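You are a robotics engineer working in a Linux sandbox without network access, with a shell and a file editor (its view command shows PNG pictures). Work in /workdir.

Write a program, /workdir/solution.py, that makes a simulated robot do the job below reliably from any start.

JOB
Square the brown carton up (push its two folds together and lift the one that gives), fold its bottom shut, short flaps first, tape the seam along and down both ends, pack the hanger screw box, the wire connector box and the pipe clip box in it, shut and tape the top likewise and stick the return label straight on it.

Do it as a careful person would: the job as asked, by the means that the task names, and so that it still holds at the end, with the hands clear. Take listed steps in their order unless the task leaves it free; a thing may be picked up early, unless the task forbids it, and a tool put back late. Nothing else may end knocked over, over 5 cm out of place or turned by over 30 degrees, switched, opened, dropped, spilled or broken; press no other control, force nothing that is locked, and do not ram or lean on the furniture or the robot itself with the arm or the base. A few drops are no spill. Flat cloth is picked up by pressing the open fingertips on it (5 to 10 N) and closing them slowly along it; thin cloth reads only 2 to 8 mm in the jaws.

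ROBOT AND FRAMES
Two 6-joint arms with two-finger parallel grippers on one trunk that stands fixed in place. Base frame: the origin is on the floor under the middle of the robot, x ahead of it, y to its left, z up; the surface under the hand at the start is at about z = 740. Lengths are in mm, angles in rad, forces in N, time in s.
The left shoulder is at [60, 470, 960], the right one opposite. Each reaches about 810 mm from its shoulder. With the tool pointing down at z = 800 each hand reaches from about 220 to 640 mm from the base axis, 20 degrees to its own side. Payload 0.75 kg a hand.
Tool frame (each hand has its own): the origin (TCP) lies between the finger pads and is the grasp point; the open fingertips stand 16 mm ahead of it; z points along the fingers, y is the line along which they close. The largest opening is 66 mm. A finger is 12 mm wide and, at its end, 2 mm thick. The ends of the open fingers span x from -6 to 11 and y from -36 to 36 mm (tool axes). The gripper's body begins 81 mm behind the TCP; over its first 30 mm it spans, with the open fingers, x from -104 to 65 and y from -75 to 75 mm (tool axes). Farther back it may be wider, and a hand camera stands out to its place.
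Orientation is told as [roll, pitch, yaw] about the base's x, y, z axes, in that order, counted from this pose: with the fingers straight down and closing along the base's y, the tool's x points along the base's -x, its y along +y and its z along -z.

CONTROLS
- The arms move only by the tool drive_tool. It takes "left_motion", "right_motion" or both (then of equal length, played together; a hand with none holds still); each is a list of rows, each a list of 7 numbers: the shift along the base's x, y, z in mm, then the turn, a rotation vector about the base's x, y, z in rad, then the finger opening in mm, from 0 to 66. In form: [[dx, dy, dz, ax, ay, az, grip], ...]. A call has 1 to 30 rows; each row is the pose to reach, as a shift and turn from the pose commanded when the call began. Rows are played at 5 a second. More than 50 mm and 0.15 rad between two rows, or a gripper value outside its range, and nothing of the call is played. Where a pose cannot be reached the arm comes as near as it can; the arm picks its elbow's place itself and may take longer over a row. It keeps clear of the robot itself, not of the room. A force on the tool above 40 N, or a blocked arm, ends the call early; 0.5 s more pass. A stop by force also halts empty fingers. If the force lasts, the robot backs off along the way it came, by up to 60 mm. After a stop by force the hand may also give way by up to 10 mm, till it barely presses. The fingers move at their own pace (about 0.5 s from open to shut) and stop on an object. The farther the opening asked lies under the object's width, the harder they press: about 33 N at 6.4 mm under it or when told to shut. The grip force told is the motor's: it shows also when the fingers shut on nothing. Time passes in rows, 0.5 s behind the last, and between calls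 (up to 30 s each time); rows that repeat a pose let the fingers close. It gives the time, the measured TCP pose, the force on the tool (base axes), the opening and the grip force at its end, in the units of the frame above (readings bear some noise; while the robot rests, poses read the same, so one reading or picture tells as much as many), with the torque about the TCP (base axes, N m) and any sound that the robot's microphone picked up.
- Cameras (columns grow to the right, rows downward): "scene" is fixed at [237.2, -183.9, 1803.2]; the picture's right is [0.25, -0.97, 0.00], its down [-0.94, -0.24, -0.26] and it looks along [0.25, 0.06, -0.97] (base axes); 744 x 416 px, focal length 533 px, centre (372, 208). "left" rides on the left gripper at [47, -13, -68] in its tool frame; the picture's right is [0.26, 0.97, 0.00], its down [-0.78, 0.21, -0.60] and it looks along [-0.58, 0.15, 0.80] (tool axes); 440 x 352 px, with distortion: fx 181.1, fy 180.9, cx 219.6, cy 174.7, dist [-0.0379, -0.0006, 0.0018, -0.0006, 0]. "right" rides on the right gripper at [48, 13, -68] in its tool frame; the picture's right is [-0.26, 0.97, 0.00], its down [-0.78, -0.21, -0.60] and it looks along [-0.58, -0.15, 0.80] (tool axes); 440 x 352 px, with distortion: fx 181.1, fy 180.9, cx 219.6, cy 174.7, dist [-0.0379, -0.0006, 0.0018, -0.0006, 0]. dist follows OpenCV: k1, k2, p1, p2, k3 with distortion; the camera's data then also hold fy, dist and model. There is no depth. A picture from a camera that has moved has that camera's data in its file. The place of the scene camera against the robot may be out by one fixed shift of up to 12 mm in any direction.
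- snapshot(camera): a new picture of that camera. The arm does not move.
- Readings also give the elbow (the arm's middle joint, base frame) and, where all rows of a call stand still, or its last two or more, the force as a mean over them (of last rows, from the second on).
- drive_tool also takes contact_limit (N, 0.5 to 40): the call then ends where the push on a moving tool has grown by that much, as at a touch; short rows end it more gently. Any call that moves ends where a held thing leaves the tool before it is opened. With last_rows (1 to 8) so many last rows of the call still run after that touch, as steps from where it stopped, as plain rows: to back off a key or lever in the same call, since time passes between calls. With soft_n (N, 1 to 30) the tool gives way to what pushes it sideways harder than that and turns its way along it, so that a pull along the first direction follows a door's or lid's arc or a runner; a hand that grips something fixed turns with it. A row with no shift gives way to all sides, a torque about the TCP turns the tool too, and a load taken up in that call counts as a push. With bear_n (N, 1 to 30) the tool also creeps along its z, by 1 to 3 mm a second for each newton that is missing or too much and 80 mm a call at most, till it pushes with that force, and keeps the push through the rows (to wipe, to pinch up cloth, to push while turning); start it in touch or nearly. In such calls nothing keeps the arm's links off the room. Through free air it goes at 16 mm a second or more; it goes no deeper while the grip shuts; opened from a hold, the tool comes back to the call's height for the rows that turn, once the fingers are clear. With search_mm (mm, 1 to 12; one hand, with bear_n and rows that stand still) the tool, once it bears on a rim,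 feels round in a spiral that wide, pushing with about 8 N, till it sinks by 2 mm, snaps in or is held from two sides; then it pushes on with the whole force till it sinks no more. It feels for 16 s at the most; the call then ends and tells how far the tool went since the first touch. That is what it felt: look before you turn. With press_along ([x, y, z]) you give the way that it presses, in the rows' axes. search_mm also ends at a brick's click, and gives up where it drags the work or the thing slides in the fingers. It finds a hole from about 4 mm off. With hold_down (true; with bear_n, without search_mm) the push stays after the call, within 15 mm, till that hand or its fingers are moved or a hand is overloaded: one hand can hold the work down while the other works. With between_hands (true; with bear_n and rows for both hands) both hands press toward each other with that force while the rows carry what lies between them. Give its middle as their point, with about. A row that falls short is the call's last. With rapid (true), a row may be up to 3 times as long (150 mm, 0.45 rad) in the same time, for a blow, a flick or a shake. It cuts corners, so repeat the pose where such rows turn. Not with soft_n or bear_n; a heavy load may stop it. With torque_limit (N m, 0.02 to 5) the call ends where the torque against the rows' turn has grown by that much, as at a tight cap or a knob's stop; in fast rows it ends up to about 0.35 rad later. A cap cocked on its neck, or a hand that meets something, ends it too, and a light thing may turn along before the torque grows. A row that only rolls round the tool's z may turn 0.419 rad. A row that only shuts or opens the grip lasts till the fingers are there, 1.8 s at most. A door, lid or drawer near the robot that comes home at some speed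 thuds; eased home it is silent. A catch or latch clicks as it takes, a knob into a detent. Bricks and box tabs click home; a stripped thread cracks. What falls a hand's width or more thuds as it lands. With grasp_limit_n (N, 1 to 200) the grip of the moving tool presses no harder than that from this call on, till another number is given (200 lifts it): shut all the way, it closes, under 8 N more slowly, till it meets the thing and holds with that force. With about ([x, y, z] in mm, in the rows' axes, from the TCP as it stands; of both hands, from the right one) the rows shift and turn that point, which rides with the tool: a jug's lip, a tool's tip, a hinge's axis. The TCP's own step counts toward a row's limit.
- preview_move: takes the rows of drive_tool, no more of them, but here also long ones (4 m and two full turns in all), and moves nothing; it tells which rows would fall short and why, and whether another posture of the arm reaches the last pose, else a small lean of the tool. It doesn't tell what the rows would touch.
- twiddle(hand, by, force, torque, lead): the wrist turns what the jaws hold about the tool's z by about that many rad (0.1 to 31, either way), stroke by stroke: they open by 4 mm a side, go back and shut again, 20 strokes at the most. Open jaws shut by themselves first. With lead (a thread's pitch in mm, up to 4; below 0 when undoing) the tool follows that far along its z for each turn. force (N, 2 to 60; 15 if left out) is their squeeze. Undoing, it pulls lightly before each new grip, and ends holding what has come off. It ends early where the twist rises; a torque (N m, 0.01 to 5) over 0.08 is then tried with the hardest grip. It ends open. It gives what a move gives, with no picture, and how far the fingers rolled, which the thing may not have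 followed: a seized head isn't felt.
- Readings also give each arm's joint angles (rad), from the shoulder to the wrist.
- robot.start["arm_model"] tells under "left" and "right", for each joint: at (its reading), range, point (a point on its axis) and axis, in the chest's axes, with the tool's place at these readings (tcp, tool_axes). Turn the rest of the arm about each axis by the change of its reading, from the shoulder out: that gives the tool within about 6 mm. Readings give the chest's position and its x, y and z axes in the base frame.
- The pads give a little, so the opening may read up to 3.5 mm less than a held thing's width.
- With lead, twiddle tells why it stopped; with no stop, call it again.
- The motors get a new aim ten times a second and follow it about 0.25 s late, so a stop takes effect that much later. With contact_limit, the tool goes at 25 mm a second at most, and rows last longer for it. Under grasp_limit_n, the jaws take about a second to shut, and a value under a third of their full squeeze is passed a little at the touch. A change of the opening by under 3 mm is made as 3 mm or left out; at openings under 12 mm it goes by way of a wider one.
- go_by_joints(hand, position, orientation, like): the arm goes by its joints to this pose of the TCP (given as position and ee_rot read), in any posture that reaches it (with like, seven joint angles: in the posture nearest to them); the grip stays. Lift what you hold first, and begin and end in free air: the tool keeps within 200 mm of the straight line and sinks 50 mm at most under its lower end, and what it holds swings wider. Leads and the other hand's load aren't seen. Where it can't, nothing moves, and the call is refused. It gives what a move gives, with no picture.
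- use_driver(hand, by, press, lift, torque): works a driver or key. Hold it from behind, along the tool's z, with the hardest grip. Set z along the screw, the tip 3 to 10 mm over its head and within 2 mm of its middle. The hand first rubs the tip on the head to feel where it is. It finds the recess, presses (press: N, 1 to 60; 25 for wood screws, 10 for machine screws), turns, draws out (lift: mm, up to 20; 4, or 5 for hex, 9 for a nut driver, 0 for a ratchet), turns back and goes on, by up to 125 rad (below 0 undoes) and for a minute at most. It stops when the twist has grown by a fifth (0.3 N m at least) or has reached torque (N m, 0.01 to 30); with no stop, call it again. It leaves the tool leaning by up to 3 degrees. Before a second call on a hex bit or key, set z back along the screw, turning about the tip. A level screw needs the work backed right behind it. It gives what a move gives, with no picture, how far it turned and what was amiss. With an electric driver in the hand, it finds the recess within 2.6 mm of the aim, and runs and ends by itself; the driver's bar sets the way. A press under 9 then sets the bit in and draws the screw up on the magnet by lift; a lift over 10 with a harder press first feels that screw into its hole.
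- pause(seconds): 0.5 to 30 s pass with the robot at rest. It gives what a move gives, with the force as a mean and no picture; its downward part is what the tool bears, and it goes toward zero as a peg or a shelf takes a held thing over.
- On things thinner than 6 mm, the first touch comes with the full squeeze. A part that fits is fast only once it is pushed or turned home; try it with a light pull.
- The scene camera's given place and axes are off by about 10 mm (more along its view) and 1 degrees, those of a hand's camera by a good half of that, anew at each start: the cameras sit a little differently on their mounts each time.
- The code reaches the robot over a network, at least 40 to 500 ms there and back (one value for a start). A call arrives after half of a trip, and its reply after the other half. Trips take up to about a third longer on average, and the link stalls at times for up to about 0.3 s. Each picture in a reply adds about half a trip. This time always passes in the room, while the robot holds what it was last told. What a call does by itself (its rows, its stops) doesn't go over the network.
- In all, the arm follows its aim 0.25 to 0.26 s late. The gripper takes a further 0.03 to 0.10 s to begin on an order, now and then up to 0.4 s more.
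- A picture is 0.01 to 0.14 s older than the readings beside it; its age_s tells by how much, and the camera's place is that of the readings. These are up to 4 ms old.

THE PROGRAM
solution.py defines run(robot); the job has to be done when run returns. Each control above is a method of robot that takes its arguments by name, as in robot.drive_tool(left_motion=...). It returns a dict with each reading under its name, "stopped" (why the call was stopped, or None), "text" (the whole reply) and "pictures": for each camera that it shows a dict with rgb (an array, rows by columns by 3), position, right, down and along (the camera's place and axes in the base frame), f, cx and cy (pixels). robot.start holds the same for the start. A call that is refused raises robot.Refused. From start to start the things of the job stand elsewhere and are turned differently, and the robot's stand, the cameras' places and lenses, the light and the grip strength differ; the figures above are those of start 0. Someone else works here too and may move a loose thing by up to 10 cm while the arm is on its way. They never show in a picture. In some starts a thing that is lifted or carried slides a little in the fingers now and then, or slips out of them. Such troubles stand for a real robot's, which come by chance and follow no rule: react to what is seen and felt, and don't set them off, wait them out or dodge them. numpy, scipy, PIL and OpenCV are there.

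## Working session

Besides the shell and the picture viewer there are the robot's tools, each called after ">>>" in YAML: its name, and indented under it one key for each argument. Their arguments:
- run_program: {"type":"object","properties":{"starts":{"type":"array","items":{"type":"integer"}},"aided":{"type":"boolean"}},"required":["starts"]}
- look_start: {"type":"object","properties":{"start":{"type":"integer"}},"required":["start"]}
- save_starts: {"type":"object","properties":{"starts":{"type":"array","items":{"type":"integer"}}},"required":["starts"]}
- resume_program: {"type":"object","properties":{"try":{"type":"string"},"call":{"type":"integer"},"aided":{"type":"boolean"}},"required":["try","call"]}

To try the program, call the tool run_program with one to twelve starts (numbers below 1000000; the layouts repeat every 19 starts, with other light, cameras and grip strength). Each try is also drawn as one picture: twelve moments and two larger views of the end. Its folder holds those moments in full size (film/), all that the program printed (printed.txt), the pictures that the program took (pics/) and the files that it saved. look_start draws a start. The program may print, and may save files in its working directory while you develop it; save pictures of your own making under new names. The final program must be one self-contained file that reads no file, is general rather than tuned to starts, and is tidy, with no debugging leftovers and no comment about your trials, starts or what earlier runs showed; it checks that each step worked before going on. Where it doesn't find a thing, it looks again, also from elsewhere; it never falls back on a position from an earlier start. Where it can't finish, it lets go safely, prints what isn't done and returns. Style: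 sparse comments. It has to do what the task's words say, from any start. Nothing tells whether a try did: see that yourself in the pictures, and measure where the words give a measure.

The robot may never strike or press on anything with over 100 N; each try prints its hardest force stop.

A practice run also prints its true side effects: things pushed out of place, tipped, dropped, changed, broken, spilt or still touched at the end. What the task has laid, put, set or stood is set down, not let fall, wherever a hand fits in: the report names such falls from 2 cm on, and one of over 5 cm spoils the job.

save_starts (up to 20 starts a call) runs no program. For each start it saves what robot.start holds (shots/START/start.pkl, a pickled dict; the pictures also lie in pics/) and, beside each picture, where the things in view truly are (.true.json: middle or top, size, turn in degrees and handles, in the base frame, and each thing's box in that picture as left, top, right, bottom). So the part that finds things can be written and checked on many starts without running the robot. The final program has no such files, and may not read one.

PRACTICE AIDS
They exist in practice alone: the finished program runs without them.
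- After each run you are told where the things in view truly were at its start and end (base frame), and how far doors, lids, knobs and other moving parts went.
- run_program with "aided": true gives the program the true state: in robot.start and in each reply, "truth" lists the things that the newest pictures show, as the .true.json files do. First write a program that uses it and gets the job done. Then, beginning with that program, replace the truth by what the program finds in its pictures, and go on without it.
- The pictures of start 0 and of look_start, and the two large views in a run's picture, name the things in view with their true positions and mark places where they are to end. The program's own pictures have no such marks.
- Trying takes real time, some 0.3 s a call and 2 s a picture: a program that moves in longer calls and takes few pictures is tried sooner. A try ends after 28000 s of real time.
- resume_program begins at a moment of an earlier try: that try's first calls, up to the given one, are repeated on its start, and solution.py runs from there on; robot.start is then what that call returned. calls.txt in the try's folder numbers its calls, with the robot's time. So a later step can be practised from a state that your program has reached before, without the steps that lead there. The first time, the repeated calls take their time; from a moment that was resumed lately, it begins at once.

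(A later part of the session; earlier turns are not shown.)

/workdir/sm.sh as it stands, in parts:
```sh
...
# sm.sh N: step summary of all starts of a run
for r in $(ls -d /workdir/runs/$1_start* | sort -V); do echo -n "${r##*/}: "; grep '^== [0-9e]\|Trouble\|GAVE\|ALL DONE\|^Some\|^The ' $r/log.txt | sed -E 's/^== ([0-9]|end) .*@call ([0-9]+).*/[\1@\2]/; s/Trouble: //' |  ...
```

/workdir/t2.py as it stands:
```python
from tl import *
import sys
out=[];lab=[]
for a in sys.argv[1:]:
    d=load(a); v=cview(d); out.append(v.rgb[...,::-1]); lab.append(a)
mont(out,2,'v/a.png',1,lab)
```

```bash
cd /workdir; sed -n 738,972p src/d_steps.py
```

```text
    # ---- taping

    def hover_over_gun(self):
        """Bring the open fingers over the handle, which the hand's camera finds from close by."""
        for _ in range(3):
            gun = self.gun
            self.jaws['right'] = 56
            self.travel({'right': (gun.at(-100, 17, 160), aim(gun.az, 0))})
            self.gun = find_gun(self.view('right')) or self.see_gun()
            if norm(self.gun.c - gun.c) < 25 and abs(self.gun.az - gun.az) < 15:
                return self.gun
        raise Failed('the tape gun keeps moving')

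    def grip_gun(self, along):
        self.land('right', self.gun.at(along, 17, 42), aim(self.gun.az, 0))
        self.grip('right', 0)
        if not self.holds('right'):
            raise Failed('the fingers missed the tape gun')

    def take_gun(self):
        """Lift the gun by its handle and let it swing down under the fingertips."""
        left = self.gun
        gun = self.hover_over_gun()
        if not self.gun_place or (norm(gun.c - left.c) > 30 and not self.gun_lost):
            self.gun_place = gun
        self.grip_gun(-100)
        self.load['right'], self.gun_lost = 'tape gun', True
        p, R = gun.at(-100, 17, 42), aim(gun.az, 0)
        self.go({'right': [within_reach('right', p + a * gun.e + b * Z, R, 555) for a, b in ((20, 100), (70, 200), (50, 320))]}, step=20)
        self.check_load()
        self.travel({'right': within_reach('right', level(p + 30 * gun.e, TABLE + 360), aim(gun.az, LEAN['right'] + 3), 555)})
        self.let_hang('right', LEVER['right'] - ROLLER_AT[0])

    def let_hang(self, hand, along, *cameras):
        """Ease the grip, so that the gun hangs about plumb, and see how it does."""
        self.check_load()
        self.grip(hand, 0, 10, 8)
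        self.grip(hand, 0, 200, 5)
        self.check_load()
        down = self.pose(hand)[1].T @ -Z
        self.held = vec(np.degrees(np.arctan2(down[0], down[2])), along, 0, 0)
        self.see_held_gun(hand, hand, 'scene', *cameras)

    def gun_pose(self, hand, place, slope):
        """Tool pose for a place (along, across, up) of the roller; along and the handle point to the hand's side."""
        k = self.carton
        lean = np.degrees(np.arctan2(self.nose[0], self.nose[2] - TIP))
        if hand == 'left' and slope > 25:
            lean = min(lean, 18)
        for less in range(0, 40, 2):
            R = turn(k.f, SIDE[hand] * (slope - 90)) @ aim(k.az - 90, lean - less)
            pose = within_reach(hand, k.at(SIDE[hand] * place[0], *place[1:]) - R @ self.nose, R)
            if -1 < -SIDE[hand] * joints(hand, *pose)[3] < 2.7:
                break
        return pose

    def roller(self, hand, pose=None):
        p, R = pose or self.pose(hand)
        return self.carton.local(p + R @ self.nose) * (SIDE[hand], 1, 1)

    def lay_strip(self, hand):
        """From the middle of the seam to the hand's own end and down that wall."""
        k, off = self.carton, np.zeros(3)

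        def roll(*stations, step=8):
            self.sounds.clear()
            self.go({hand: [self.gun_pose(hand, off + (along, 0, up), slope) for along, up, slope in stations]}, step=step)
            self.gst((stations[-1], self.sounds), hand)
            self.check_load()
            return ' '.join(self.sounds)

        def hover(along, up, slope):
            for _ in range(3):
                self.see_held_gun(hand, 'scene')
                miss = (along, 0, up) - self.roller(hand)
                if abs(miss[1]) < 5 and norm(miss) < 10:
                    break
                off[:] = self.roller(hand, self.cmd[hand]) - self.roller(hand)
                roll((along, up, slope), step=14)
            log('off', off, self.nose)

        roll((120, 160, 45), (-12, 150, 18), step=28)
        hover(-12, 100, 18)
        up = next((up for up in range(60, 5, -10) if 'rip' in roll((-12, up, 18))), None)
        if up is None:
            raise Failed('the tape does not take')
        up, deepest = up - 23 - 4 * self.tapings, up - 42
        roll((-12, up, 18))
        for again in True, False:
            heard = ''
            for along, slope in (20, 18), (52, 18), (84, 16), (114, 14):
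                up = max(deepest, up - 4 * (along == 84) - 6 * ('rip' not in heard and along > 20))
                heard = roll((along, up, slope), step=10)
                off[1] -= .5 * self.roller(hand)[1]
                if again and 'snap' in heard and along > 20:
                    # The strip broke off where the roller bore too lightly.
                    up = max(deepest, up - 6)
                    roll((along, up + 55, 18), (0, up + 55, 18), (0, up, 18), step=12)
                    break
            else:
                break
        roll((152, up, 9), step=5)
        # Off the edge the roller drops, and against the wall it swerves away from the robot.
        off[1] -= self.roller(hand)[1] + 5
        up += 30 - self.roller(hand)[2]
        self.press(HANDS[hand == 'left'], 24, tries=1, hold_down=True)
        roll((141, up, 4))
        inward = -SIDE[hand] * k.e
        for force in vec(4, 7) + (k.c[2] == ON_BOTTOM) + self.tapings:
            self.sounds.clear()
            self.press(hand, force, inward, tries=1)
            self.gst(((0,), self.sounds), hand)
            for height in 46, 28, 10:
                _, across, up = self.roller(hand)
                self.shift(hand, (height - up) * Z - .6 * across * k.f, step=6, bear_n=force, press_along=list(inward))
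                self.gst(((height,), self.sounds), hand)
            if 'rip' in ' '.join(self.sounds).split('snap')[0]:
                break
        along, off[1], up = self.roller(hand, self.cmd[hand]) - off * (1, 0, 1)
        roll((along - 6, up + 10, 30), (along - 12, up + 25, 60), step=14)
        roll((190, 70, 65), (245, 140, 70), step=20)

    def pass_gun(self, giver, taker):
        """Hand the hanging gun over above the carton."""
        tips = {h: vec(270, -110, self.carton.c[2] + 105 + LEVER[h]) for h in HANDS}
        R = {'left': aim(-90, 80), 'right': aim(90, LEAN['right'] + 3)}
        back = R[taker][:, 2] * -1
        self.jaws[taker] = 66
        self.travel({giver: tip_at(tips[giver] + 30 * Z, R[giver]),
                     taker: tip_at(tips[taker] + 60 * back + SIDE[taker] * 130 * Y, R[taker])})
        self.settle({giver: tip_at(tips[giver], R[giver])}, 5)
        self.let_hang(giver, self.held[1], *{'right'} - {giver})
        for _ in range(3):
            origin, axes = hanging_gun(giver, self.pose(giver), *self.held)
            goal = origin + (ROLLER_AT[0] - LEVER[taker]) * axes[:, 0] - (13 * back if taker == 'left' else 3 * back - 11 * Y)
            self.shift(taker, goal + 50 * back - self.tip(taker), step=20)
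            self.settle({taker: tip_at(goal + 45 * back, R[taker])}, 2.5)
            self.shift(taker, goal - self.tip(taker), step=10)
            self.settle({taker: tip_at(goal, R[taker])}, 3)
            self.grip(taker, 0)
            self.gpose(taker)
            if 18 < self.opening(taker) < 27:
                break
            self.grip(taker, 66)
            self.shift(taker, 60 * back, step=20)
            self.see_held_gun(giver, 'right', 'scene')
        else:
            raise Failed('the tape gun could not be handed over')
        self.grip(giver, 66)
        self.load, self.held[1] = {taker: 'tape gun'}, LEVER[taker] - ROLLER_AT[0]
        self.shift(giver, -50 * R[giver][:, 2] + SIDE[giver] * 90 * Y, step=20)
        self.gpose(taker)
        self.check_load()

    def hold_carton(self, hand):
        k = self.carton
        self.jaws[hand] = 66
        p, R = tip_at(k.at(SIDE[hand] * 85, 0, 56), aim(k.az + 90 + 90 * SIDE[hand], 45))
        self.travel({hand: (p + 80 * Z + SIDE[hand] * 30 * k.e, R)})
        self.land(hand, p + 14 * Z, R)
        self.press(hand, 12, hold_down=True)

    def let_go(self, hand):
        self.sync(hand)
        self.shift(hand, 90 * Z + SIDE[hand] * 90 * self.carton.e)

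    def put_gun_back(self):
        """Set the gun's head down, lower its handle toward the robot and push it straight."""
        if 'left' in self.load:
            self.pass_gun('left', 'right')
            self.home('left')
        self.mark('back')
        gun = self.gun = self.gun_place
        self.let_hang('right', self.held[1])
        radius = ROLLER_AT[0] + self.held[1] + 4
        head = gun.at(145, 17, 29)

        def at(slope, lean):
            return within_reach('right', *tip_at(head + radius * (sin(slope) * Z - cos(slope) * gun.e), aim(gun.az, lean)))

        p, R = at(66, 55)
        self.travel({'right': [(level(p, self.cmd['right'][0][2]), aim(gun.az, 28)), (p + 90 * Z, R)]})
        self.go({'right': (p + 15 * Z, R)}, step=10)
        self.grip('right', 0, 15, 4)
        self.go({'right': [at(52, 35), at(38, 15), at(24, 0), at(10, 0)]}, step=14)
        self.shift('right', at(0, 0)[0] - 3 * Z - self.pose('right')[0], step=6)
        self.grip('right', 56)
        self.load = {}
        self.shift('right', 120 * Z)
        self.slide_gun(gun)
        self.gun_lost = False

    def slide_gun(self, place):
        for again in True, True, False:
            gun = self.hover_over_gun()
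            log('   gun off by', gun.c - place.c, gun.az - place.az)
            if not again or (norm(gun.c - place.c) < 22 and abs(gun.az - place.az) < 12):
                break
            self.grip_gun(-55)
            self.go({'right': (place.at(-55, 17, 55), aim(place.az, 0))}, step=10, swing=.06)
            self.settle({'right': (place.at(-55, 17, 44), aim(place.az, 0))}, 4)
            self.grip('right', 56)
            self.shift('right', 120 * Z)

    def tape(self, bare):
        """Each hand tapes its half of the seam while the other holds the carton; the left one does so already."""
        self.take_gun()
        self.gpose('right')
        if 'right' in bare:
            self.see_standing(hidden=True)
            self.go({'right': self.gun_pose('right', (330, 0, 60), 75)})
            self.mark('strip1')
            self.lay_strip('right')
            self.mark('pass1')
            self.let_go('left')
        if 'left' in bare:
            self.pass_gun('right', 'left')
            self.travel({'left': tip_at(vec(320, 220, self.carton.c[2] + 105 + LEVER['left']), aim(0, LEAN['left'])), 'right': HOME['right']})
            self.let_hang('left', self.held[1])
            self.gpose('left')
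            self.mark('strip2')
            self.see_standing('front', 'back', hidden=True)
            if min(self.flaps.values()) < 70:
                raise Failed('the tape does not hold the flaps')
            self.hold_carton('right')
            self.lay_strip('left')
            self.mark('pass2')
            self.let_go('right')
        else:
            self.home('left')
        self.put_gun_back()
        self.home()

    # ---- the label
```

```bash
cd /workdir; cat src/c_eyes.py; grep -n "^def \|^class " src/c_core.py
```

```text
# ---------------------------------------------------------------- looking

# Fingertip places of both hands, then azimuth, tilt and roll, for the pictures that calibrate the cameras.
LOOKS = (((340, 60, 1030), (340, -640, 1025), 0, 12, 0), ((450, 250, 870), (450, -400, 870), 20, 10, 0),
         ((400, 110, 900), (400, -200, 900), 90, 0, 0), ((400, 90, 880), (400, -190, 880), 90, 45, 0),
         ((330, 0, 1000), (330, -200, 1000), 90, 60, 180))


class Eyes(Arms):
    """Finds the things and keeps track of them."""

    def __init__(self, robot):
        super().__init__(robot)
        self.camera = self.edges = None
        self.boxes, self.flaps, self.wall_angle = {}, dict.fromkeys(FLAPS, 0), 2

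    def view(self, camera):
        view = View.of(self.call('snapshot', camera=camera)['pictures'][camera])
        if self.camera is None:
            return view
        if camera == 'scene':
            return view.moved(self.camera[:3], self.camera[3:])
        return view.carried(self.reading(camera), self.pose(camera), self.errors[camera][6:])

    def calibrate(self):
        self.jaws.update(left=66, right=66)
        self.home()
        scene, shots = self.view('scene'), {h: [(self.view(h), self.reading(h))] for h in HANDS}
        for *tips, az, tilt, roll in LOOKS:
            self.travel({h: tip_at(vec(*tip), aim(-SIDE[h] * az, tilt, SIDE[h] * roll)) for h, tip in zip(HANDS, tips)})
            for h in HANDS:
                shots[h].append((self.view(h), self.reading(h)))
        self.home()
        x, y, az, _ = find_flat(scene, scene.blank())[1]
        points, flat = ground(), Thing(Thing((x, y, TABLE), az).at(-83), az, (408, 274, 9))
        points[..., 2] += 9 * (flat.distance(points) == 0)
        self.camera, self.errors = calibrate(scene, shots, points)
        self.cmd = {h: self.as_true(h, self.cmd[h]) for h in HANDS}

    def survey(self):
        if self.camera is None:
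            self.calibrate()
        scene = self.view('scene')
        self.edges = self.edges or find_edges(scene, self.look_down(vec(400, 220, TABLE)))
        fit, (x, y, az, _) = find_flat(scene, scene.blank())
        if fit < LEAST_FIT:
            raise Failed('the carton is not to be seen')
        self.carton, self.empty = Thing((x, y, TABLE + CARD), az), scene.blank()
        self.remember(scene, lying_faces(scene, x, y, az, 2), True)
        self.see_label()
        self.see_boxes(*BOXES)
        self.see_gun()
        self.home()

    def remember(self, scene, faces, first=False):
        """Keep a picture of the table without the carton; later, only lit wood is added to it."""
        old, new = self.empty.tones(1.), scene.tones(1.)
        better = bare_wood(new) & (~bare_wood(old) | (new[0] > old[0] + .06))
        take = (cv2.dilate(scene.paint(faces), disc(5)) == 0) & (better | first)
        self.empty.rgb[take] = scene.rgb[take]

    def on_table(self, p):
        return (p[..., 0] > self.edges[0] - 15) & (p[..., 0] < FAR_LIMIT) & (p[..., 1] < self.edges[1] + 20)

    def look_down(self, spot):
        """A picture of a spot on the table from the nearer hand, which then leaves again."""
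        hand, tilt = HANDS[int(spot[1] < -60)], np.interp(spot[0], (380, 620), (0, 25))
        self.jaws[hand] = 66
        self.travel({hand: (level(spot - (20 + 5 * tilt) * X, 1040), aim(0, tilt))})
        view = self.view(hand)
        self.home(hand)
        return view

    def see_label(self):
        for spot in None, (570, 40), (570, -100):
            self.label = find_label(self.look_down(vec(*spot, TABLE)) if spot else self.view('scene'), self.on_table)
            if self.label:
                self.feeder = Thing(level(self.label.at(14), TABLE), self.label.az, FEEDER)
                return self.label
        raise Failed('the label is not to be seen')

    def box_in(self, view, name, centre, span, others):
        return find_box(view, name, centre, span,
                        lambda p: self.on_table(p) & np.all([t.distance(p) > 12 for t in (self.feeder, *others)], 0))

    def see_boxes(self, *names):
        """Look over the whole table; where glare washes a colour out, a hand looks again from close by."""
        found, view, tried = dict.fromkeys(names, (0, None)), self.view('scene'), []
        sweep = [vec(x, y, TABLE) for x in (320, 500) for y in (-130, 90, 310)]
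        while view:
            for name in sorted(names, key=TINTS.get):
                others = [box for other, (share, box) in found.items() if other != name and share > SURE_BOX]
                others += [box for other, box in self.boxes.items() if other not in names]
                if found[name][0] <= SURE_BOX:
                    found[name] = max(found[name], self.box_in(view, name, vec(450, 80, TABLE), 860, others), key=lambda fit: fit[0])
            unsure = [box.c for share, box in found.values() if share <= SURE_BOX and box]
            spots = [p for p in unsure + sweep if all(norm(p - q) > 70 for q in tried)]
            tried += spots[:1]
            view = spots and min(share for share, _ in found.values()) <= SURE_BOX and self.look_down(spots[0])
        for name, (share, box) in found.items():
            if share < LEAST_BOX:
                raise Failed(f'the {name} is not to be seen')
            self.boxes[name] = box

    def see_box(self, hand, name):
        others = [box for other, box in self.boxes.items() if other != name]
        share, box = self.box_in(self.view(hand), name, self.boxes[name].c, 400, others)
        there = share > (LEAST_BOX if norm(box.c - self.boxes[name].c) < 20 else SURE_BOX)
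        if there:
            self.boxes[name] = box
        else:
            self.shift(hand, 100 * Z)
            self.home(hand)
            self.see_boxes(*self.boxes)
        return there

    def see_gun(self):
        self.jaws['right'] = 66
        for y in -640, -500, -780:
            self.travel({'right': (vec(340, y, 1040), aim(0, 12))})
            gun = find_gun(self.view('right'))
            if gun:
                self.gun = gun
                return gun
        raise Failed('the tape gun is not to be seen')

    def see_held_gun(self, hand, *cameras):
        held = fit_hanging([self.view(camera) for camera in cameras], hand, self.pose(hand), self.held)
        if held is not None:
            self.held = held
        origin, axes = hanging_gun(hand, (0 * Z, np.eye(3)), *self.held)
        self.nose = origin + axes @ ROLLER_AT

    def see_lying(self, wide=True):
        scene, k = self.view('scene'), self.carton
        fit, x = fit_lying(scene, self.empty, vec(*k.c[:2], k.az, self.wall_angle), wide)
        if fit < LEAST_FIT * (1 if wide else .3):
            raise Failed('the carton is not where it lay')
        self.carton, self.wall_angle = Thing((x[0], x[1], TABLE + CARD), x[2]), max(x[3], 0)
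        if wide:
            self.remember(scene, lying_faces(scene, *x))
        return self.carton

    def see_standing(self, *free, hidden=False):
        scene, k = self.view('scene'), self.carton
        fit, x = fit_standing(scene, self.empty, k.c[2], vec(*k.c[:2], k.az, 0, *self.flaps.values()), free)
        log('fit', round(fit)) if fit < 1.5 * LEAST_FIT else 0
        if fit < LEAST_FIT * (.3 if hidden else 1):
            raise Failed('the carton is not where it stood')
        self.carton = Thing((x[0], x[1], k.c[2]), x[2])
        self.flaps.update({flap: angle for flap, angle in zip(FLAPS, x[4:]) if flap in free})
        self.remember(scene, standing_faces(scene, k.c[2], *x))
        return self.carton

    def bare_halves(self):
        """The hands whose half of the seam, or whose end, lacks tape."""
        k, scene = self.see_standing(), self.view('scene')
        self.jaws.update(left=66, right=66)
        self.travel({h: (k.at(SIDE[h] * 215, 0, 105), aim(k.az + 90 + 90 * SIDE[h], 38)) for h in HANDS})
        bare = [h for h in HANDS if not taped([scene, self.view(h)], k, SIDE[h])]
        self.home()
        return bare
9:def blur(image, sigma):
13:def ramp(x, low, high):
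18:def disc(radius):
22:def steps(tones):
32:def edge_maps(contrast, faint):
36:def maximise(score, start, spread, rounds=14, count=40):
53:class View:
153:def panel(view, origin, u, v):
160:def lying_faces(view, x, y, az, angle):
177:def standing_faces(view, height, x, y, az, shear, *angles, gap=False):
194:def bare_wood(tones):
199:def carton_view(view, empty, point, span=520):
222:def paint_view(view):
236:def oblong(k, e0, e1, half, *heights):
240:def box_faces(name, floor, x, y, az):
247:def label_faces(k):
251:def feeder_faces(x, y, az):
256:def drum(along, across, radius, *sides):
266:def gun_faces(view, origin, axes):
273:def lying_gun(x, y, az):
279:def ground(z=TABLE, grain=2.):
284:def wood_grain(view, points):
293:def match_grain(scene, view, points, reach, half=12):
310:def finger_corners(views, pose):
325:def calibrate(scene, shots, points):
365:def find_flat(scene, empty):
376:def surprise(x, expected, spread):
381:def fit_lying(scene, empty, guess, wide):
396:def fit_standing(scene, empty, height, guess, free):
422:def search(view, faces, centre, span, angles, fits, flat=False):
443:def find_box(view, name, centre, span, fits):
449:def find_label(view, fits):
454:def find_stuck_label(view, k):
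462:def fit_held_label(view, tip, az):
477:def find_gun(view):
483:def taped(views, k, side):
500:def find_edges(scene, close):
516:def hanging_gun(hand, pose, lean, along, across, aside):
524:def fit_hanging(views, hand, pose, guess):
```

```bash
cd /workdir; for s in 77 85 86; do n=$(grep -n "not to be seen" runs/134_start$s/log.txt | head -1 | cut -d: -f1); sed -n "$((n-7)),$((n+3))p" runs/134_start$s/log.txt | cut -c1-170; echo; done
```

```text
   share 0.00 [ -30. -302.   24.]
#378 R(343,-642,1040) lag(-4,2,1) F(8,-5,2) g66
   share 0.00 [ -30. -314.   42.]
#380 R(344,-502,1045) lag(-3,2,-5) F(7,-1,5) g66
   share 0.00 [ -30. -314.   42.]
#382 R(340,-780,1043) lag(-1,-0,-4) F(-6,9,-6) g66
   share 0.00 [ -30. -302.   12.]
Trouble: the tape gun is not to be seen.

#384 L(288,470,1084) lag(1,-0,0) F(-5,1,-4) g66 R(338,-782,1043) lag(-4,2,0) F(4,-6,4) g66
#385 L(288,470,1086) lag(2,0,4) F(1,-1,-4) g66 R(265,-572,1095) lag(-4,2,-4) F(5,-3,4) g66

   share 0.00 [ -30. -314.   42.]
#552 R(342,-643,1036) lag(-3,3,1) F(8,-5,2) g66
   share 0.00 [ -30. -314.   42.]
#554 R(342,-500,1037) lag(-1,-5,4) F(8,-1,4) g66
   share 0.16 [ 537.5 -375.5  -51.9]
#556 R(333,-779,1035) lag(7,7,5) F(-6,8,-5) g66
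   share 0.00 [ -30. -302.   12.]
Trouble: the tape gun is not to be seen.

#558 L(378,97,997) lag(6,-1,23) F(-1,0,-7) g66 R(334,-779,1035) lag(-6,0,-0) F(-2,1,1) g66
#559 L(292,469,1080) lag(-0,-1,10) F(8,0,4) g66 R(267,-573,1092) lag(-8,-3,-1) F(7,-3,3) g66

   share 0.00 [ -30. -314.   42.]
#372 R(344,-641,1046) lag(-2,5,-7) F(6,-5,2) g66
   share 0.00 [ -30. -314.   42.]
#374 R(341,-502,1047) lag(-4,-1,-8) F(7,-2,3) g66
   share 0.00 [ -30. -314.   42.]
#376 R(337,-778,1042) lag(7,1,1) F(-5,8,-4) g66
   share 0.00 [ -30. -314.   42.]
Trouble: the tape gun is not to be seen.

#378 L(290,470,1086) lag(1,0,0) F(-0,0,1) g66 R(336,-779,1042) lag(-5,1,-0) F(2,-3,1) g66
#379 L(290,469,1087) lag(0,1,3) F(3,0,-1) g66 R(267,-572,1096) lag(-9,4,-7) F(5,-3,4) g66
```

```bash
cd /workdir; for s in 77 85 86; do n=$(grep -n "not to be seen" runs/134_start$s/log.txt | head -1 | cut -d: -f1); sed -n "$((n-32)),$((n-7))p" runs/134_start$s/log.txt | cut -c1-150; echo; done
```

```text
#349 L(270,-93,1184) lag(5,19,69) F(5,-11,-4) g22
#350 L(269,-93,1184) lag(5,19,69) F(4,-8,-5) g22
   held share 0.20 [ 97.8 -28.1  -1.9   3.1]
#354 R(233,-176,1276) lag(7,8,36) F(-5,-6,-14) g66
#355 R(250,-155,1273) lag(9,9,37) F(-4,-7,-9) g66
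#356 R(270,-137,1270) lag(7,7,38) F(-8,-8,-16) g66
#357 R(276,-111,1229) lag(3,6,41) F(9,10,12) g66
#358 R(272,-112,1230) lag(3,5,41) F(8,10,11) g66
#359 R(271,-112,1230) lag(3,5,41) F(7,9,8) g22
#360 L(268,-91,1193) lag(7,16,60) F(5,-8,-1) g66
#361 L(270,50,1213) lag(4,15,48) F(7,-8,3) g66
#362 L(285,458,1048) lag(5,10,41) F(7,-0,2) g66
== back @call 363 pics 63 clock 704 real 1003 cpu 61
#364 R(271,-113,1229) lag(3,6,43) F(3,4,0) g22
#365 R(271,-113,1229) lag(3,6,43) F(-1,1,-0) g22
   held share 0.52 [30.2  3.6  2.3  6.2]
#368 R(581,-584,1028) lag(7,9,58) F(15,-6,-5) g22
#369 R(580,-582,976) lag(9,8,34) F(1,-0,4) g23
#370 R(579,-583,974) lag(8,7,36) F(-1,1,1) g23
#371 R(557,-581,951) lag(-94,2,-126) F(-1,1,-1) g0 !!stopped in row 3 (right hand): the held thing left the tool; the comma
#372 R(471,-579,805) lag(1,-0,-8) F(4,0,5) g0
#373 R(462,-579,789) lag(-3,1,-8) F(3,-0,4) g0
#374 R(462,-580,790) lag(-3,2,-8) F(2,-0,1) g56
#375 R(457,-577,899) lag(0,0,3) F(1,1,-5) g56
#376 R(450,-577,904) lag(1,-2,-4) F(-10,3,-1) g56
   share 0.00 [ -30. -302.   24.]

     14 [14.6 67.5] 3.7
#533 L(446,81,917) lag(-8,-17,24) F(15,-7,0) g0
     28 [27.5 61.2] 5.3
#534 L(435,79,908) lag(-10,-17,18) F(12,-4,3) g0
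     42 [38.6 51.7] 7.9
#535 L(427,78,898) lag(-12,-16,10) F(8,-1,6) g0
     56 [46.5 41.6] 10.4
#536 L(409,69,876) lag(-0,-6,9) F(4,0,8) g0
     70 [64.6 19.7] 12.5
#537 L(411,72,862) lag(10,1,7) F(-7,2,11) g0
#538 L(411,72,862) lag(9,1,7) F(-9,6,14) g0 bear13
    flap down 5.6
#539 L(410,74,862) lag(1,-2,15) F(0,-3,1) g0
#540 L(410,77,863) lag(1,-4,21) F(1,-2,-3) g0
#541 L(410,78,867) lag(1,-5,24) F(-0,-1,-4) g0
#542 L(411,78,874) lag(0,-6,24) F(0,-2,-5) g0
#543 L(387,81,879) lag(-6,-8,19) F(9,-6,-1) g66
    straddle 17.6
#544 L(387,79,862) lag(-7,-6,37) F(2,0,7) g66 bear10
#545 L(388,79,862) lag(-7,-6,0) F(-2,4,12) g66 bear10
#546 R(347,-50,935) lag(4,-3,21) F(6,9,-1) g36
#547 R(264,-570,1078) lag(-6,2,15) F(6,-2,4) g36
  standing (391,-2,793) 90 moved (1,-3) err (7,2,-0) l93/97 r95/90 f*91/90 b*90/90 [90.5]
== tape @call 549 pics 84 clock 963 real 1406 cpu 81
#550 R(478,-661,894) lag(8,-3,8) F(-9,4,-1) g56
   share 0.00 [ -30. -314.   42.]

#343 L(271,-95,1183) lag(5,20,69) F(6,-12,-3) g22
#344 L(271,-94,1183) lag(5,19,69) F(7,-12,-4) g22
   held share 0.18 [101.4 -25.7  -0.5   8.5]
#348 R(235,-174,1274) lag(9,4,35) F(-4,-5,-12) g66
#349 R(252,-152,1271) lag(8,10,37) F(-6,-6,-11) g66
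#350 R(270,-133,1269) lag(8,8,37) F(-7,-7,-12) g66
#351 R(276,-107,1225) lag(3,7,42) F(8,9,12) g66
#352 R(273,-108,1225) lag(2,3,45) F(3,2,-4) g66
#353 R(271,-110,1230) lag(2,3,45) F(2,2,-3) g66
#354 R(272,-112,1231) lag(2,4,44) F(10,9,9) g22
#355 L(270,-94,1185) lag(7,19,67) F(-2,1,0) g66
#356 L(272,50,1216) lag(6,14,44) F(6,-8,2) g66
#357 L(283,458,1050) lag(12,15,42) F(8,-1,3) g66
== back @call 358 pics 56 clock 701 real 976 cpu 50
#359 R(270,-112,1231) lag(4,5,44) F(-2,-0,-1) g22
#360 R(270,-113,1231) lag(4,6,44) F(-4,-4,-7) g22
   held share 0.54 [30.3  7.8  0.  -1.1]
#363 R(554,-639,1045) lag(10,18,53) F(2,-2,-1) g22
#364 R(559,-639,993) lag(7,6,23) F(0,-1,12) g22
#365 R(556,-640,978) lag(8,8,36) F(0,0,2) g0 !!stopped in row 3 (right hand): the held thing left the tool; the comma
#366 R(453,-691,836) lag(-5,2,-17) F(2,-1,4) g0
#367 R(450,-694,781) lag(-1,-2,-8) F(1,-2,4) g0
#368 R(449,-694,779) lag(0,-1,-6) F(-1,2,2) g55
#369 R(446,-693,884) lag(3,-1,8) F(1,-0,-6) g55
#370 R(444,-692,892) lag(3,-4,8) F(1,-1,-7) g55
   share 0.00 [ -30. -314.   42.]
```

```bash
cd /workdir; ls runs/134_start77/p/03[67]*png runs/134_start85/p/05[5]*png runs/134_start85/p/03[5-7]*png runs/134_start86/p/03[67]*png; python3 t2.py 134_start77/0377 134_start77/0379 134_start85/0551 134_start85/0553 134_start86/0371 134_start86/0373; sed -n 250,278p src/c_core.py; sed -n 420,482p src/c_core.py
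```

```text
runs/134_start77/p/0366_right.png
runs/134_start77/p/0367_scene.png
runs/134_start77/p/0377_right.png
runs/134_start77/p/0379_right.png
runs/134_start85/p/0361_right.png
runs/134_start85/p/0362_scene.png
runs/134_start85/p/0368_scene.png
runs/134_start85/p/0369_scene.png
runs/134_start85/p/0370_scene.png
runs/134_start85/p/0372_left.png
runs/134_start85/p/0373_right.png
runs/134_start85/p/0375_scene.png
runs/134_start85/p/0551_right.png
runs/134_start85/p/0553_right.png
runs/134_start85/p/0555_right.png
runs/134_start85/p/0557_right.png
runs/134_start86/p/0361_right.png
runs/134_start86/p/0362_scene.png
runs/134_start86/p/0371_right.png
runs/134_start86/p/0373_right.png
runs/134_start86/p/0375_right.png
runs/134_start86/p/0377_right.png

def feeder_faces(x, y, az):
    k = Thing((x, y, LABEL_HEIGHT), az)
    return [(oblong(k, -30, 82, FEEDER[1] / 2, 0, -FEEDER[2]), GREY, False)] + label_faces(k)


def drum(along, across, radius, *sides):
    return np.array([(along + radius * cos(a), across + radius * sin(a), side) for side in sides for a in range(0, 360, 24)])


# The gun's frame lies in the middle of its handle: along it, toward the roll's side, along the roll's axle.
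HANDLE = np.array(list(itertools.product((-62, 62), (-11, 11), (-15, 15))), float)
ROLL, HUB, ROLLER = drum(123, 23, 53, -25, 25), drum(123, 23, 37, 0), drum(230, -31, 13, -28, 28)
ROLLER_AT = vec(230, -31, 0)


def gun_faces(view, origin, axes):
    eye = (view.eye - origin) @ axes
    roll = [(ROLL, AMBER, True)] + [(HUB + 26 * np.sign(eye[2]) * Z, RED, True)] * int(abs(eye[2]) > 40)
    parts = sorted([[(HANDLE, RED, True)], roll, [(ROLLER, GREY, False)]], key=lambda part: -norm(part[0][0].mean(0) - eye))
    return [(origin + corners @ axes.T, code, outlined) for part in parts for corners, code, outlined in part]


def lying_gun(x, y, az):
    return vec(x, y, TABLE + 29), turn(Z, az)


# ---------------------------------------------------------------- calibration



def search(view, faces, centre, span, angles, fits, flat=False):
    """The place and turn (x, y, az) at which a model best fits, with its mean evidence; it is swept over a level first."""
    plan = paint_view(view.from_above(centre, span, 1.5 if flat else 3.))
    points, seeds = plan.on_level(plan.pixels(), centre[2]), []
    allowed, middle = fits(points), np.rint(plan.centre).astype(int)
    for az in angles:
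        canvas = plan.paint(faces(plan, *centre[:2], az))
        x, y, w, h = cv2.boundingRect(canvas)
        fit = sum(cv2.filter2D(plan.maps[code], -1, np.float32(canvas[y:y + h, x:x + w] == code), anchor=tuple(middle - (x, y)),
                               borderType=cv2.BORDER_CONSTANT) for code in range(1, EDGES) if code in canvas)
        seeds.append((*points.reshape(-1, 3)[np.where(allowed, fit, -1e6).argmax(), :2], az))
    view = plan if flat else paint_view(view)

    def score(x):
        return view.score(faces(view, *x))

    x = max((maximise(score, seed, (4, 4, 4), 8, 20) for seed in sorted(seeds, key=score)[-4:]), key=lambda fit: fit[0])[1]
    log('   share', '%.2f' % view.share(faces(view, *x)), x)
    return view.share(faces(view, *x)), x


def find_box(view, name, centre, span, fits):
    floor, size = centre[2], BOXES[name]
    share, x = search(view, lambda view, *x: box_faces(name, floor, *x), centre + size[2] * Z, span, range(0, 180, 6), fits, True)
    return share, Thing((x[0], x[1], floor), x[2], size)


def find_label(view, fits):
    share, x = search(view, lambda view, *x: feeder_faces(*x), vec(520, 0, LABEL_HEIGHT), 760, range(-90, 91, 10), fits)
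    return Thing((x[0], x[1], LABEL_HEIGHT), x[2]) if share > .35 else None


def find_stuck_label(view, k):
    """The label on the carton's top, in the carton's frame."""
    top = k.c[2] + TOP_FACE
    share, x = search(view, lambda view, x, y, az: label_faces(Thing((x, y, top), az)), level(k.c, top), 400,
                      k.az + np.arange(-30, 31, 6), lambda p: np.all(abs(k.local(p)[..., :2] - (0, LABEL_PLACE)) < (70, 30), -1), True)
    return Thing(k.local(vec(x[0], x[1], top)), wrap(x[2] - k.az, 180)) if share > .45 else None


def fit_held_label(view, tip, az):
    """How the drooping label lies in the fingers: along, across and turned."""
    view = paint_view(view.facing(tip + 40 * heading(az), 300, 1.5))

    def faces(along, across, skew):
        k = Thing(Thing(tip, az).at(along, across), az + skew)
        return [(np.array([k.at(s * cos(DROOP), f * LABEL[1] / 2, -s * sin(DROOP)) for s, f in ((0, -1), (97, -1), (97, 1), (0, 1))]),
                 WHITE, True)]

    x = max((maximise(lambda x: view.score(faces(*x)), (0, 0, skew), (6, 6, 6), 10, 24) for skew in (-20, 0, 20)),
            key=lambda fit: fit[0])[1]
    log('   label share', '%.2f' % view.share(faces(*x)), x)
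    return x if view.share(faces(*x)) > .3 else None


def find_gun(view):
    share, x = search(view, lambda view, *x: gun_faces(view, *lying_gun(*x)), vec(420, -620, TABLE + 50), 900, range(-60, 61, 6),
                      lambda p: p[..., 1] < -300)
    return Thing(Thing((x[0], x[1], TABLE), x[2]).at(93, -17), x[2], GUN) if share > .4 else None
```

View /workdir/v/a.png

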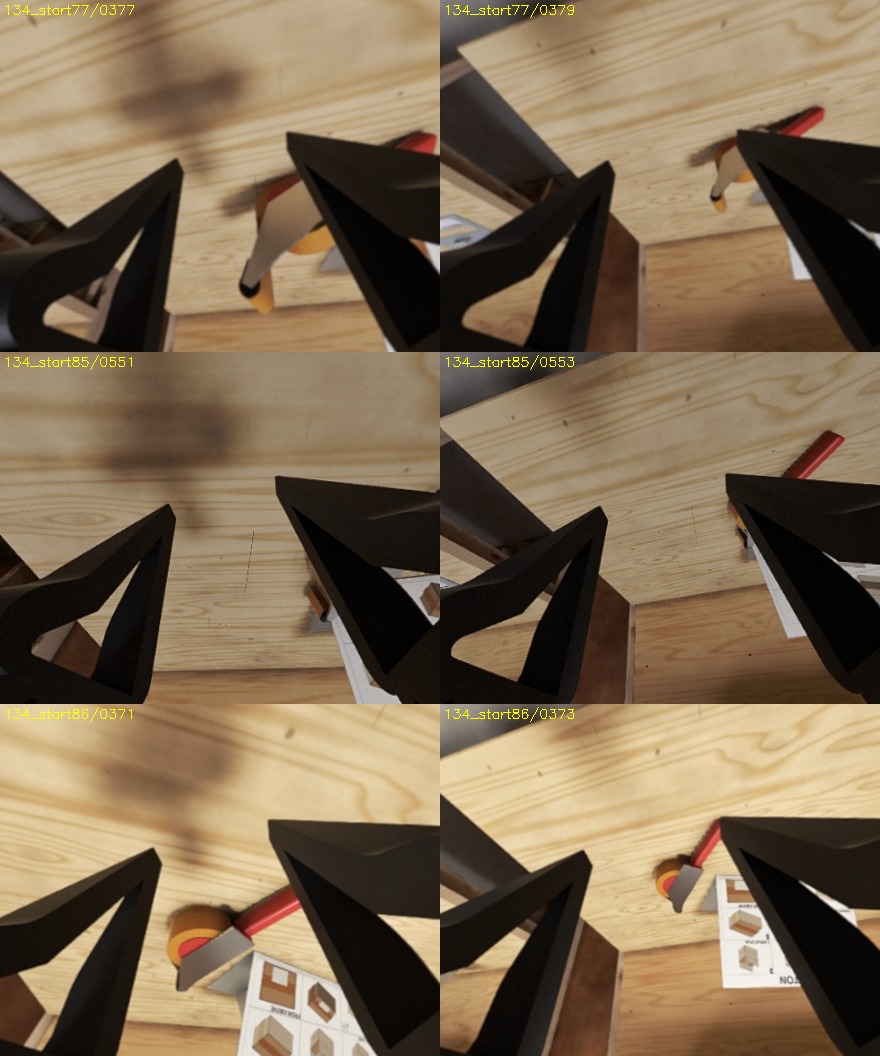

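```bash
cd /workdir; for r in 124 127 134; do for d in $(ls -d runs/${r}_start* | sort -V); do echo -n "${d##*/}: "; awk '/^== back/{f=1;n=0} f{n++; if(/held share/){h=$0; sub(/.*held share/,"",h); printf "%s ",h} if(/left the tool/)printf "LEFT@%d ",n; if(/gun off by/){o=$0; sub(/.*gun off by/,"",o); printf "off%s | ",substr(o,1,26); f=0} if(n>25){f=0; printf "?? | "}}' $d/log.txt | tr -s ' '; echo; done; done; diff <(sed -n '/def pass_gun/,/def slide_gun/p' src_bak_2100/d_steps.py) <(sed -n '/def pass_gun/,/def slide_gun/p' src/d_steps.py); grep -n "^LEVER\|^LEAN" src/*.py; sed -n 514,535p src/c_core.py
```

```text
124_start38:  0.51 [15.9 9. 4.2 -4.5] off [-11.6 -4.1 0. ] 1.4 | 0.54 [23.3 8.9 4.1 -7.2] off [-2.8 -3.6 0. ] 1.4 | 0.55 [27. 13.1 -0.3 -8.3] off [-2.4 5.7 0. ] 1.4 | 0.54 [24.3 17.2 0.1 -7.2] off [-4.5 4.5 0. ] 1.5 | 0.56 [24.5 16.8 0.8 -9.3] off [-6.3 5.4 0. ] 2.1 | 
124_start39:  0.56 [29.8 5.9 1.8 2.8] off [-2.1 -5. 0. ] 0.5 | 0.51 [30.9 8.2 1.2 -4.3] off [ 2.2 -4.2 0. ] -0.8 | 
124_start41: 
124_start42:  0.48 [20. 0.8 0.8 -3.3] off [4.7 1.3 0. ] 1.7 | 
124_start43:  0.60 [15.7 13.6 -0.2 -1. ] off [-16.7 0.5 0. ] 1.8 | 0.59 [ 28.6 17.4 -0.4 -11.1] off [-9.3 -4.1 0. ] 2.2 | 0.64 [30.7 15.5 -3.8 6.9] off [-1. 5.8 0. ] 1.8 | 
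124_start44:  0.43 [15.4 3.2 -0.8 -5.1] off [3. 0.7 0. ] 2.1 | 0.40 [19.7 8.7 -0.8 -4.8] off [5. 0.9 0. ] 1.8 | 
124_start45:  0.58 [-17.1 5.9 9.2 -8.4] off [5. 8.1 0. ] 1.1 | 0.58 [-17.5 6. 9.4 -7.9] off [8. 4. 0.] -0.6 | 0.56 [-14.7 5. 10. -9.3] off [8. 5.7 0. ] 0.4 | 0.60 [-25.3 3.6 9.3 -8.5] off [4.7 8. 0. ] 0.7 | 0.58 [-21.4 2.5 9.3 -8.3] off [5.8 8.4 0. ] 1.4 | 
124_start46:  0.63 [ 3.3 5.3 7.2 -2.5] off [8.9 5.8 0. ] 1.0 | 0.66 [ 1.3 3.6 7.8 -1.7] off [8.2 6.1 0. ] 1.2 | 0.65 [ 3.9 6.5 7.6 -2.5] off [8.5 5. 0. ] 0.7 | 0.65 [ 2.2 6.2 7.4 -0.2] off [8.1 4.4 0. ] 0.6 | 0.66 [ 3.6 6.1 7.9 -3.1] off [10.2 7.1 0. ] 1.6 | 
124_start48:  0.40 [21.1 8.7 1.8 -6.2] off [-7.4 0.3 0. ] 1.8 | 0.43 [25.5 10.2 1.8 -7.7] off [-9.8 -2.1 0. ] 1.4 | 
124_start49:  0.65 [22.6 12.8 -0.2 -0.8] off [-12. -1.9 0. ] -0.2 | 0.67 [23.1 17.2 0.6 -1.1] off [-18.4 -5.9 0. ] -0.1 | 0.50 [27.2 11.4 -2.4 -6.3] off [3.2 5.5 0. ] 1.8 | 0.52 [24.7 10.7 -1.7 -4.8] off [2.2 5.2 0. ] 1.5 | 
124_start52: 
124_start54:  0.62 [23. 6.4 0.6 -8.2] off [-2. 0.1 0. ] 1.4 | 0.62 [ 21.8 7.7 0.7 -10.1] off [-5. -2.7 0. ] 1.6 | 
127_start40:  0.56 [35.8 12.9 -0.2 2.5] off [-21.8 -9. 0. ] 0.4 | 0.68 [32.2 7.3 0.3 -8.8] off [-6.9 -3.3 0. ] 1.7 | 
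127_start41: 
127_start42: 
127_start44: 
127_start45: 
127_start46:  0.67 [26. -0. -0. 0.5] off [3. 0.9 0. ] -0.3 | 0.73 [26.9 7.4 -1.1 1.1] off [-2.3 -1.6 0. ] 0.6 | 
127_start47: 
127_start50:  0.72 [39.1 14.5 -0.3 -3.9] off [ 5.1 -0.9 0. ] -1.0 | 0.76 [34.3 20.6 -0.8 -0.2] off [-7.6 -6.3 0. ] -2.3 | 
127_start51:  0.62 [32.2 15.1 0.4 -9.4] off [5. 1.4 0. ] 1.2 | 0.60 [35.6 12. 0.4 -7.6] off [8.9 1.3 0. ] 0.6 | 0.61 [ 31.8 15.4 1.9 -11.9] off [3.6 1.5 0. ] 0.8 | 0.57 [ 27.6 10.7 1.7 -10.5] off [6.2 1.6 0. ] 0.9 | 0.60 [31.7 13.6 0.3 -9.5] off [7.3 1.8 0. ] 1.1 | 0.62 [ 33.2 9. 0.3 -10.5] off [ 3.9 -1.4 0. ] 1.6 | 0.64 [ 29.9 17. 1.6 -12. ] off [ 1.2 -0.2 0. ] 0.8 | 0.59 [27.2 13.8 0.2 -9.6] off [7.4 1.3 0. ] 1.3 | 0.62 [35.8 15.2 0.5 -6.2] off [4.8 0.9 0. ] 0.5 | 0.63 [ 34.2 15.4 1.5 -12. ] off [3.4 0.8 0. ] 1.2 | 0.60 [ 36. 13.2 1.7 -10.5] off [9.3 0.8 0. ] 1.0 | 0.66 [34.9 14.9 0. -8.9] off [6. 1.5 0. ] 0.9 | 
127_start52: 
127_start53:  0.73 [31.8 13.3 -0.1 -7.4] off [6.9 6. 0. ] 0.9 | 0.69 [30.5 8.4 0.2 -7.7] off [-7.3 -1.9 0. ] 2.5 | 0.72 [31. 11.7 -0.1 -4.1] off [-3.5 -2.7 0. ] -0.8 | 
127_start55:  0.67 [37.1 10.8 0.6 -2.8] off [ 0.3 -1.6 0. ] 0.2 | 0.71 [33.5 14.7 0.6 -5. ] off [ 0.5 -1.5 0. ] 0.1 | 
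134_start76:  0.54 [ 30.1 11.5 1.1 -10.1] off [-6.1 -5.2 0. ] 1.3 | 0.49 [ 7.7 3.3 0.8 -4.9] off [-6.7 -2.3 0. ] 2.1 | 
134_start77:  0.52 [30.2 3.6 2.3 6.2] LEFT@8 ?? | 
134_start78:  0.62 [17.4 -1.5 0.6 -4. ] off [-1.7 -2.1 0. ] 2.2 | 0.61 [17.8 0. 1.3 -1.9] off [-4.2 -6.2 0. ] 3.0 | 
134_start79:  0.70 [ 26.8 17.8 -0.2 -12.1] off [-13.8 -3.3 0. ] 2.5 | 0.55 [25.7 1.5 0.4 -3. ] off [-3.4 1.5 0. ] 2.1 | 
134_start80:  0.68 [ 35.5 14. 0.6 -11.2] off [-2.3 -3.8 0. ] 0.2 | 0.68 [ 25.6 3.2 0.6 -11. ] off [-2. -3.4 0. ] 1.8 | 
134_start81:  0.78 [ 30.1 16.1 -0.6 -10.8] off [-9.9 -4.9 0. ] 1.1 | 0.74 [27.4 11.5 0.1 -8.9] off [-6.5 -5. 0. ] 1.1 | 
134_start82:  0.64 [15.1 12.5 -1.4 5. ] 0.52 [ 7.3 20.1 0.4 -0.5] 0.30 [ 2.1 12.4 4.3 -3.2] 0.74 [-21.1 9.8 1. 1.1] 0.59 [-18.9 8.1 1.3 -2. ] 0.44 [-18. 9.2 -0.8 -2.5] 0.45 [-17.4 11.3 -1.7 -1.2] 0.43 [-18. 10.5 -2.3 -1.7] 0.42 [-17.8 12.6 -3.4 -0.3] 0.43 [-17.8 13.4 -3.3 0.3] 0.44 [-18.1 12.2 -3. 0.2] 
134_start83:  0.53 [ 14.2 16.6 4.3 -14. ] off [-3.3 -3.7 0. ] -1.3 | 0.69 [30.4 14.3 0.1 -6.8] off [-6.3 -7.5 0. ] -2.2 | 0.71 [28. 17.5 0.4 -8.5] off [-9.6 -6.7 0. ] -1.2 | 0.74 [ 26.4 20.2 0.6 -10.1] off [-16.6 -9.7 0. ] -0.3 | 
134_start84: 
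134_start85:  0.66 [31.9 11. -0.2 -3.1] LEFT@5 ?? | 
134_start86:  0.54 [30.3 7.8 0. -1.1] LEFT@7 ?? | 
134_start87:  0.63 [23.9 2.5 0.9 -2.1] off [ 1.7 -5.6 0. ] -0.4 | 0.69 [19.2 11.5 -0.3 2.6] off [-5. -3.2 0. ] -0.4 | 
13c13
<             goal = origin + (ROLLER_AT[0] - LEVER[taker]) * axes[:, 0] - (8 * back if taker == 'left' else 3 * back - 11 * Y)
---
>             goal = origin + (ROLLER_AT[0] - LEVER[taker]) * axes[:, 0] - (13 * back if taker == 'left' else 3 * back - 11 * Y)
src/d_steps.py:3:LEAN, LEVER = {'left': 11, 'right': 25}, {'left': 199, 'right': 241}


def hanging_gun(hand, pose, lean, along, across, aside):
    """The gun's frame in a hand: it swings between the fingertips by lean, and its handle's middle lies off them."""
    p, R = pose
    u, v = sin(lean) * R[:, 0] + cos(lean) * R[:, 2], -SIDE[hand] * R[:, 1]
    axes = np.stack([u, v, np.cross(u, v)], 1)
    return p + TIP * R[:, 2] + axes @ vec(along, across, aside), axes


def fit_hanging(views, hand, pose, guess):
    middle = hanging_gun(hand, pose, *guess)
    views = [paint_view(view.facing(middle[0] + 100 * middle[1][:, 0], 480, 1.8)) for view in views]

    def score(x):
        frame = hanging_gun(hand, pose, *x)
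        return sum(view.score(gun_faces(view, *frame)) for view in views) - 12 * np.sum(((x - guess) / (8, 5, 5, 4)) ** 2)

    x = max((maximise(score, guess + (d, 0, 0, 0), (5, 5, 5, 3), 10, 24) for d in (-14, 0, 14)), key=lambda fit: fit[0])[1]
    share = max(view.share(gun_faces(view, *hanging_gun(hand, pose, *x))) for view in views)
    log('   held share', '%.2f' % share, x)
    return x if share > .1 else None
```

```bash
cd /workdir; grep -A16 "^== back" runs/134_start85/log.txt | head -24 | cut -c1-150; echo; grep -A13 "^== back" runs/134_start87/log.txt | head -14 | cut -c1-150;  echo; grep -A13 "^== back" runs/134_start80/log.txt | head -14 | cut -c1-150; python3 t2.py 134_start77/0366 134_start85/0361 134_start86/0361 134_start80/$(grep -m1 "^== back" runs/134_start80/log.txt | sed -E 's/.*@call ([0-9]+).*/\1/' | awk '{printf "%04d",$1+3}')
```

```text
== back @call 358 pics 59 clock 625 real 907 cpu 58
#359 R(269,-94,1240) lag(4,7,38) F(-1,-2,1) g22
#360 R(270,-94,1240) lag(4,7,38) F(-1,-1,0) g22
   held share 0.66 [31.9 11.  -0.2 -3.1]
#363 R(605,-641,1058) lag(2,19,31) F(1,-0,2) g0 !!stopped in row 21 (right hand): the held thing left the tool; the comm {'heard': 'thud'}
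Trouble: an arm was stopped on its way.

#364 L(293,471,1085) lag(0,0,0) F(-1,1,-1) g66 R(590,-648,1050) lag(-3,1,8) F(13,-8,2) g0
#365 L(291,470,1086) lag(-0,0,4) F(1,-0,-4) g66 R(263,-571,1099) lag(-6,-9,-3) F(5,-3,3) g0
  standing (376,-24,875) 90 moved (1,-0) err ? l102 r102 f*89 b*90 [90.5]
excess 169.3 (390,-60,875) 90
  standing (376,-24,875) 91 moved (1,0) err ? l102 r102 f89 b90 [90.5]
#371 L(374,195,978) lag(-2,-2,3) F(2,-0,4) g66 R(377,-241,979) lag(-0,2,-3) F(1,0,4) g66
   tape 1 [11 14 18 20 23 25 28 29 32 34 35 38  0  0  0  0]
   tape 1 [45 45 46 45 45 44 44 42 38 33 27 22 16 13 12 12]
   tape -1 [11  7  5  5  5  8 11 14 16 18 20 21  0  0  0  0]
   tape -1 [63 65 63 62 60 62 62 61 61 61 62 64 43 38 42 46]

== back @call 340 pics 56 clock 709 real 1006 cpu 52
#341 R(267,-111,1228) lag(2,6,45) F(5,6,6) g22
#342 R(268,-111,1227) lag(2,6,46) F(6,8,6) g22
   held share 0.63 [23.9  2.5  0.9 -2.1]
#345 R(586,-650,1036) lag(5,22,46) F(4,-2,-1) g22
#346 R(587,-650,976) lag(8,12,35) F(2,-1,6) g22
#347 R(587,-650,974) lag(6,9,36) F(-0,1,4) g22
#348 R(465,-632,790) lag(-1,1,42) F(2,-0,3) g22
#349 R(465,-629,783) lag(9,11,35) F(2,-1,2) g22
#350 R(465,-629,782) lag(8,10,36) F(3,-2,3) g56
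#351 R(462,-626,888) lag(11,8,50) F(1,0,-7) g56
#352 R(452,-633,863) lag(7,9,37) F(4,-2,3) g56
   share 0.65 [ 467.6 -629.7   -7.5]
   gun off by [ 1.7 -5.6  0. ] -0.4

== back @call 384 pics 67 clock 806 real 1092 cpu 58
#385 R(272,-87,1234) lag(5,7,40) F(-7,-10,-8) g22
#386 R(272,-87,1234) lag(5,7,40) F(-0,0,-1) g22
   held share 0.68 [ 35.5  14.    0.6 -11.2]
#389 R(524,-804,1053) lag(9,11,45) F(-1,0,-0) g22
#390 R(530,-804,997) lag(7,7,23) F(-1,-1,10) g22
#391 R(527,-804,986) lag(9,8,33) F(-2,1,3) g22
#392 R(398,-808,796) lag(8,11,29) F(1,-0,3) g22
#393 R(397,-806,784) lag(14,13,30) F(0,-3,9) g22
#394 R(402,-799,781) lag(10,6,33) F(-1,1,4) g56
#395 R(399,-798,881) lag(12,5,53) F(2,-2,-6) g56
#396 R(398,-807,866) lag(8,6,34) F(-0,1,4) g56
   share 0.74 [ 410.5 -804.7    2.3]
   gun off by [-2.3 -3.8  0. ] 0.2
```

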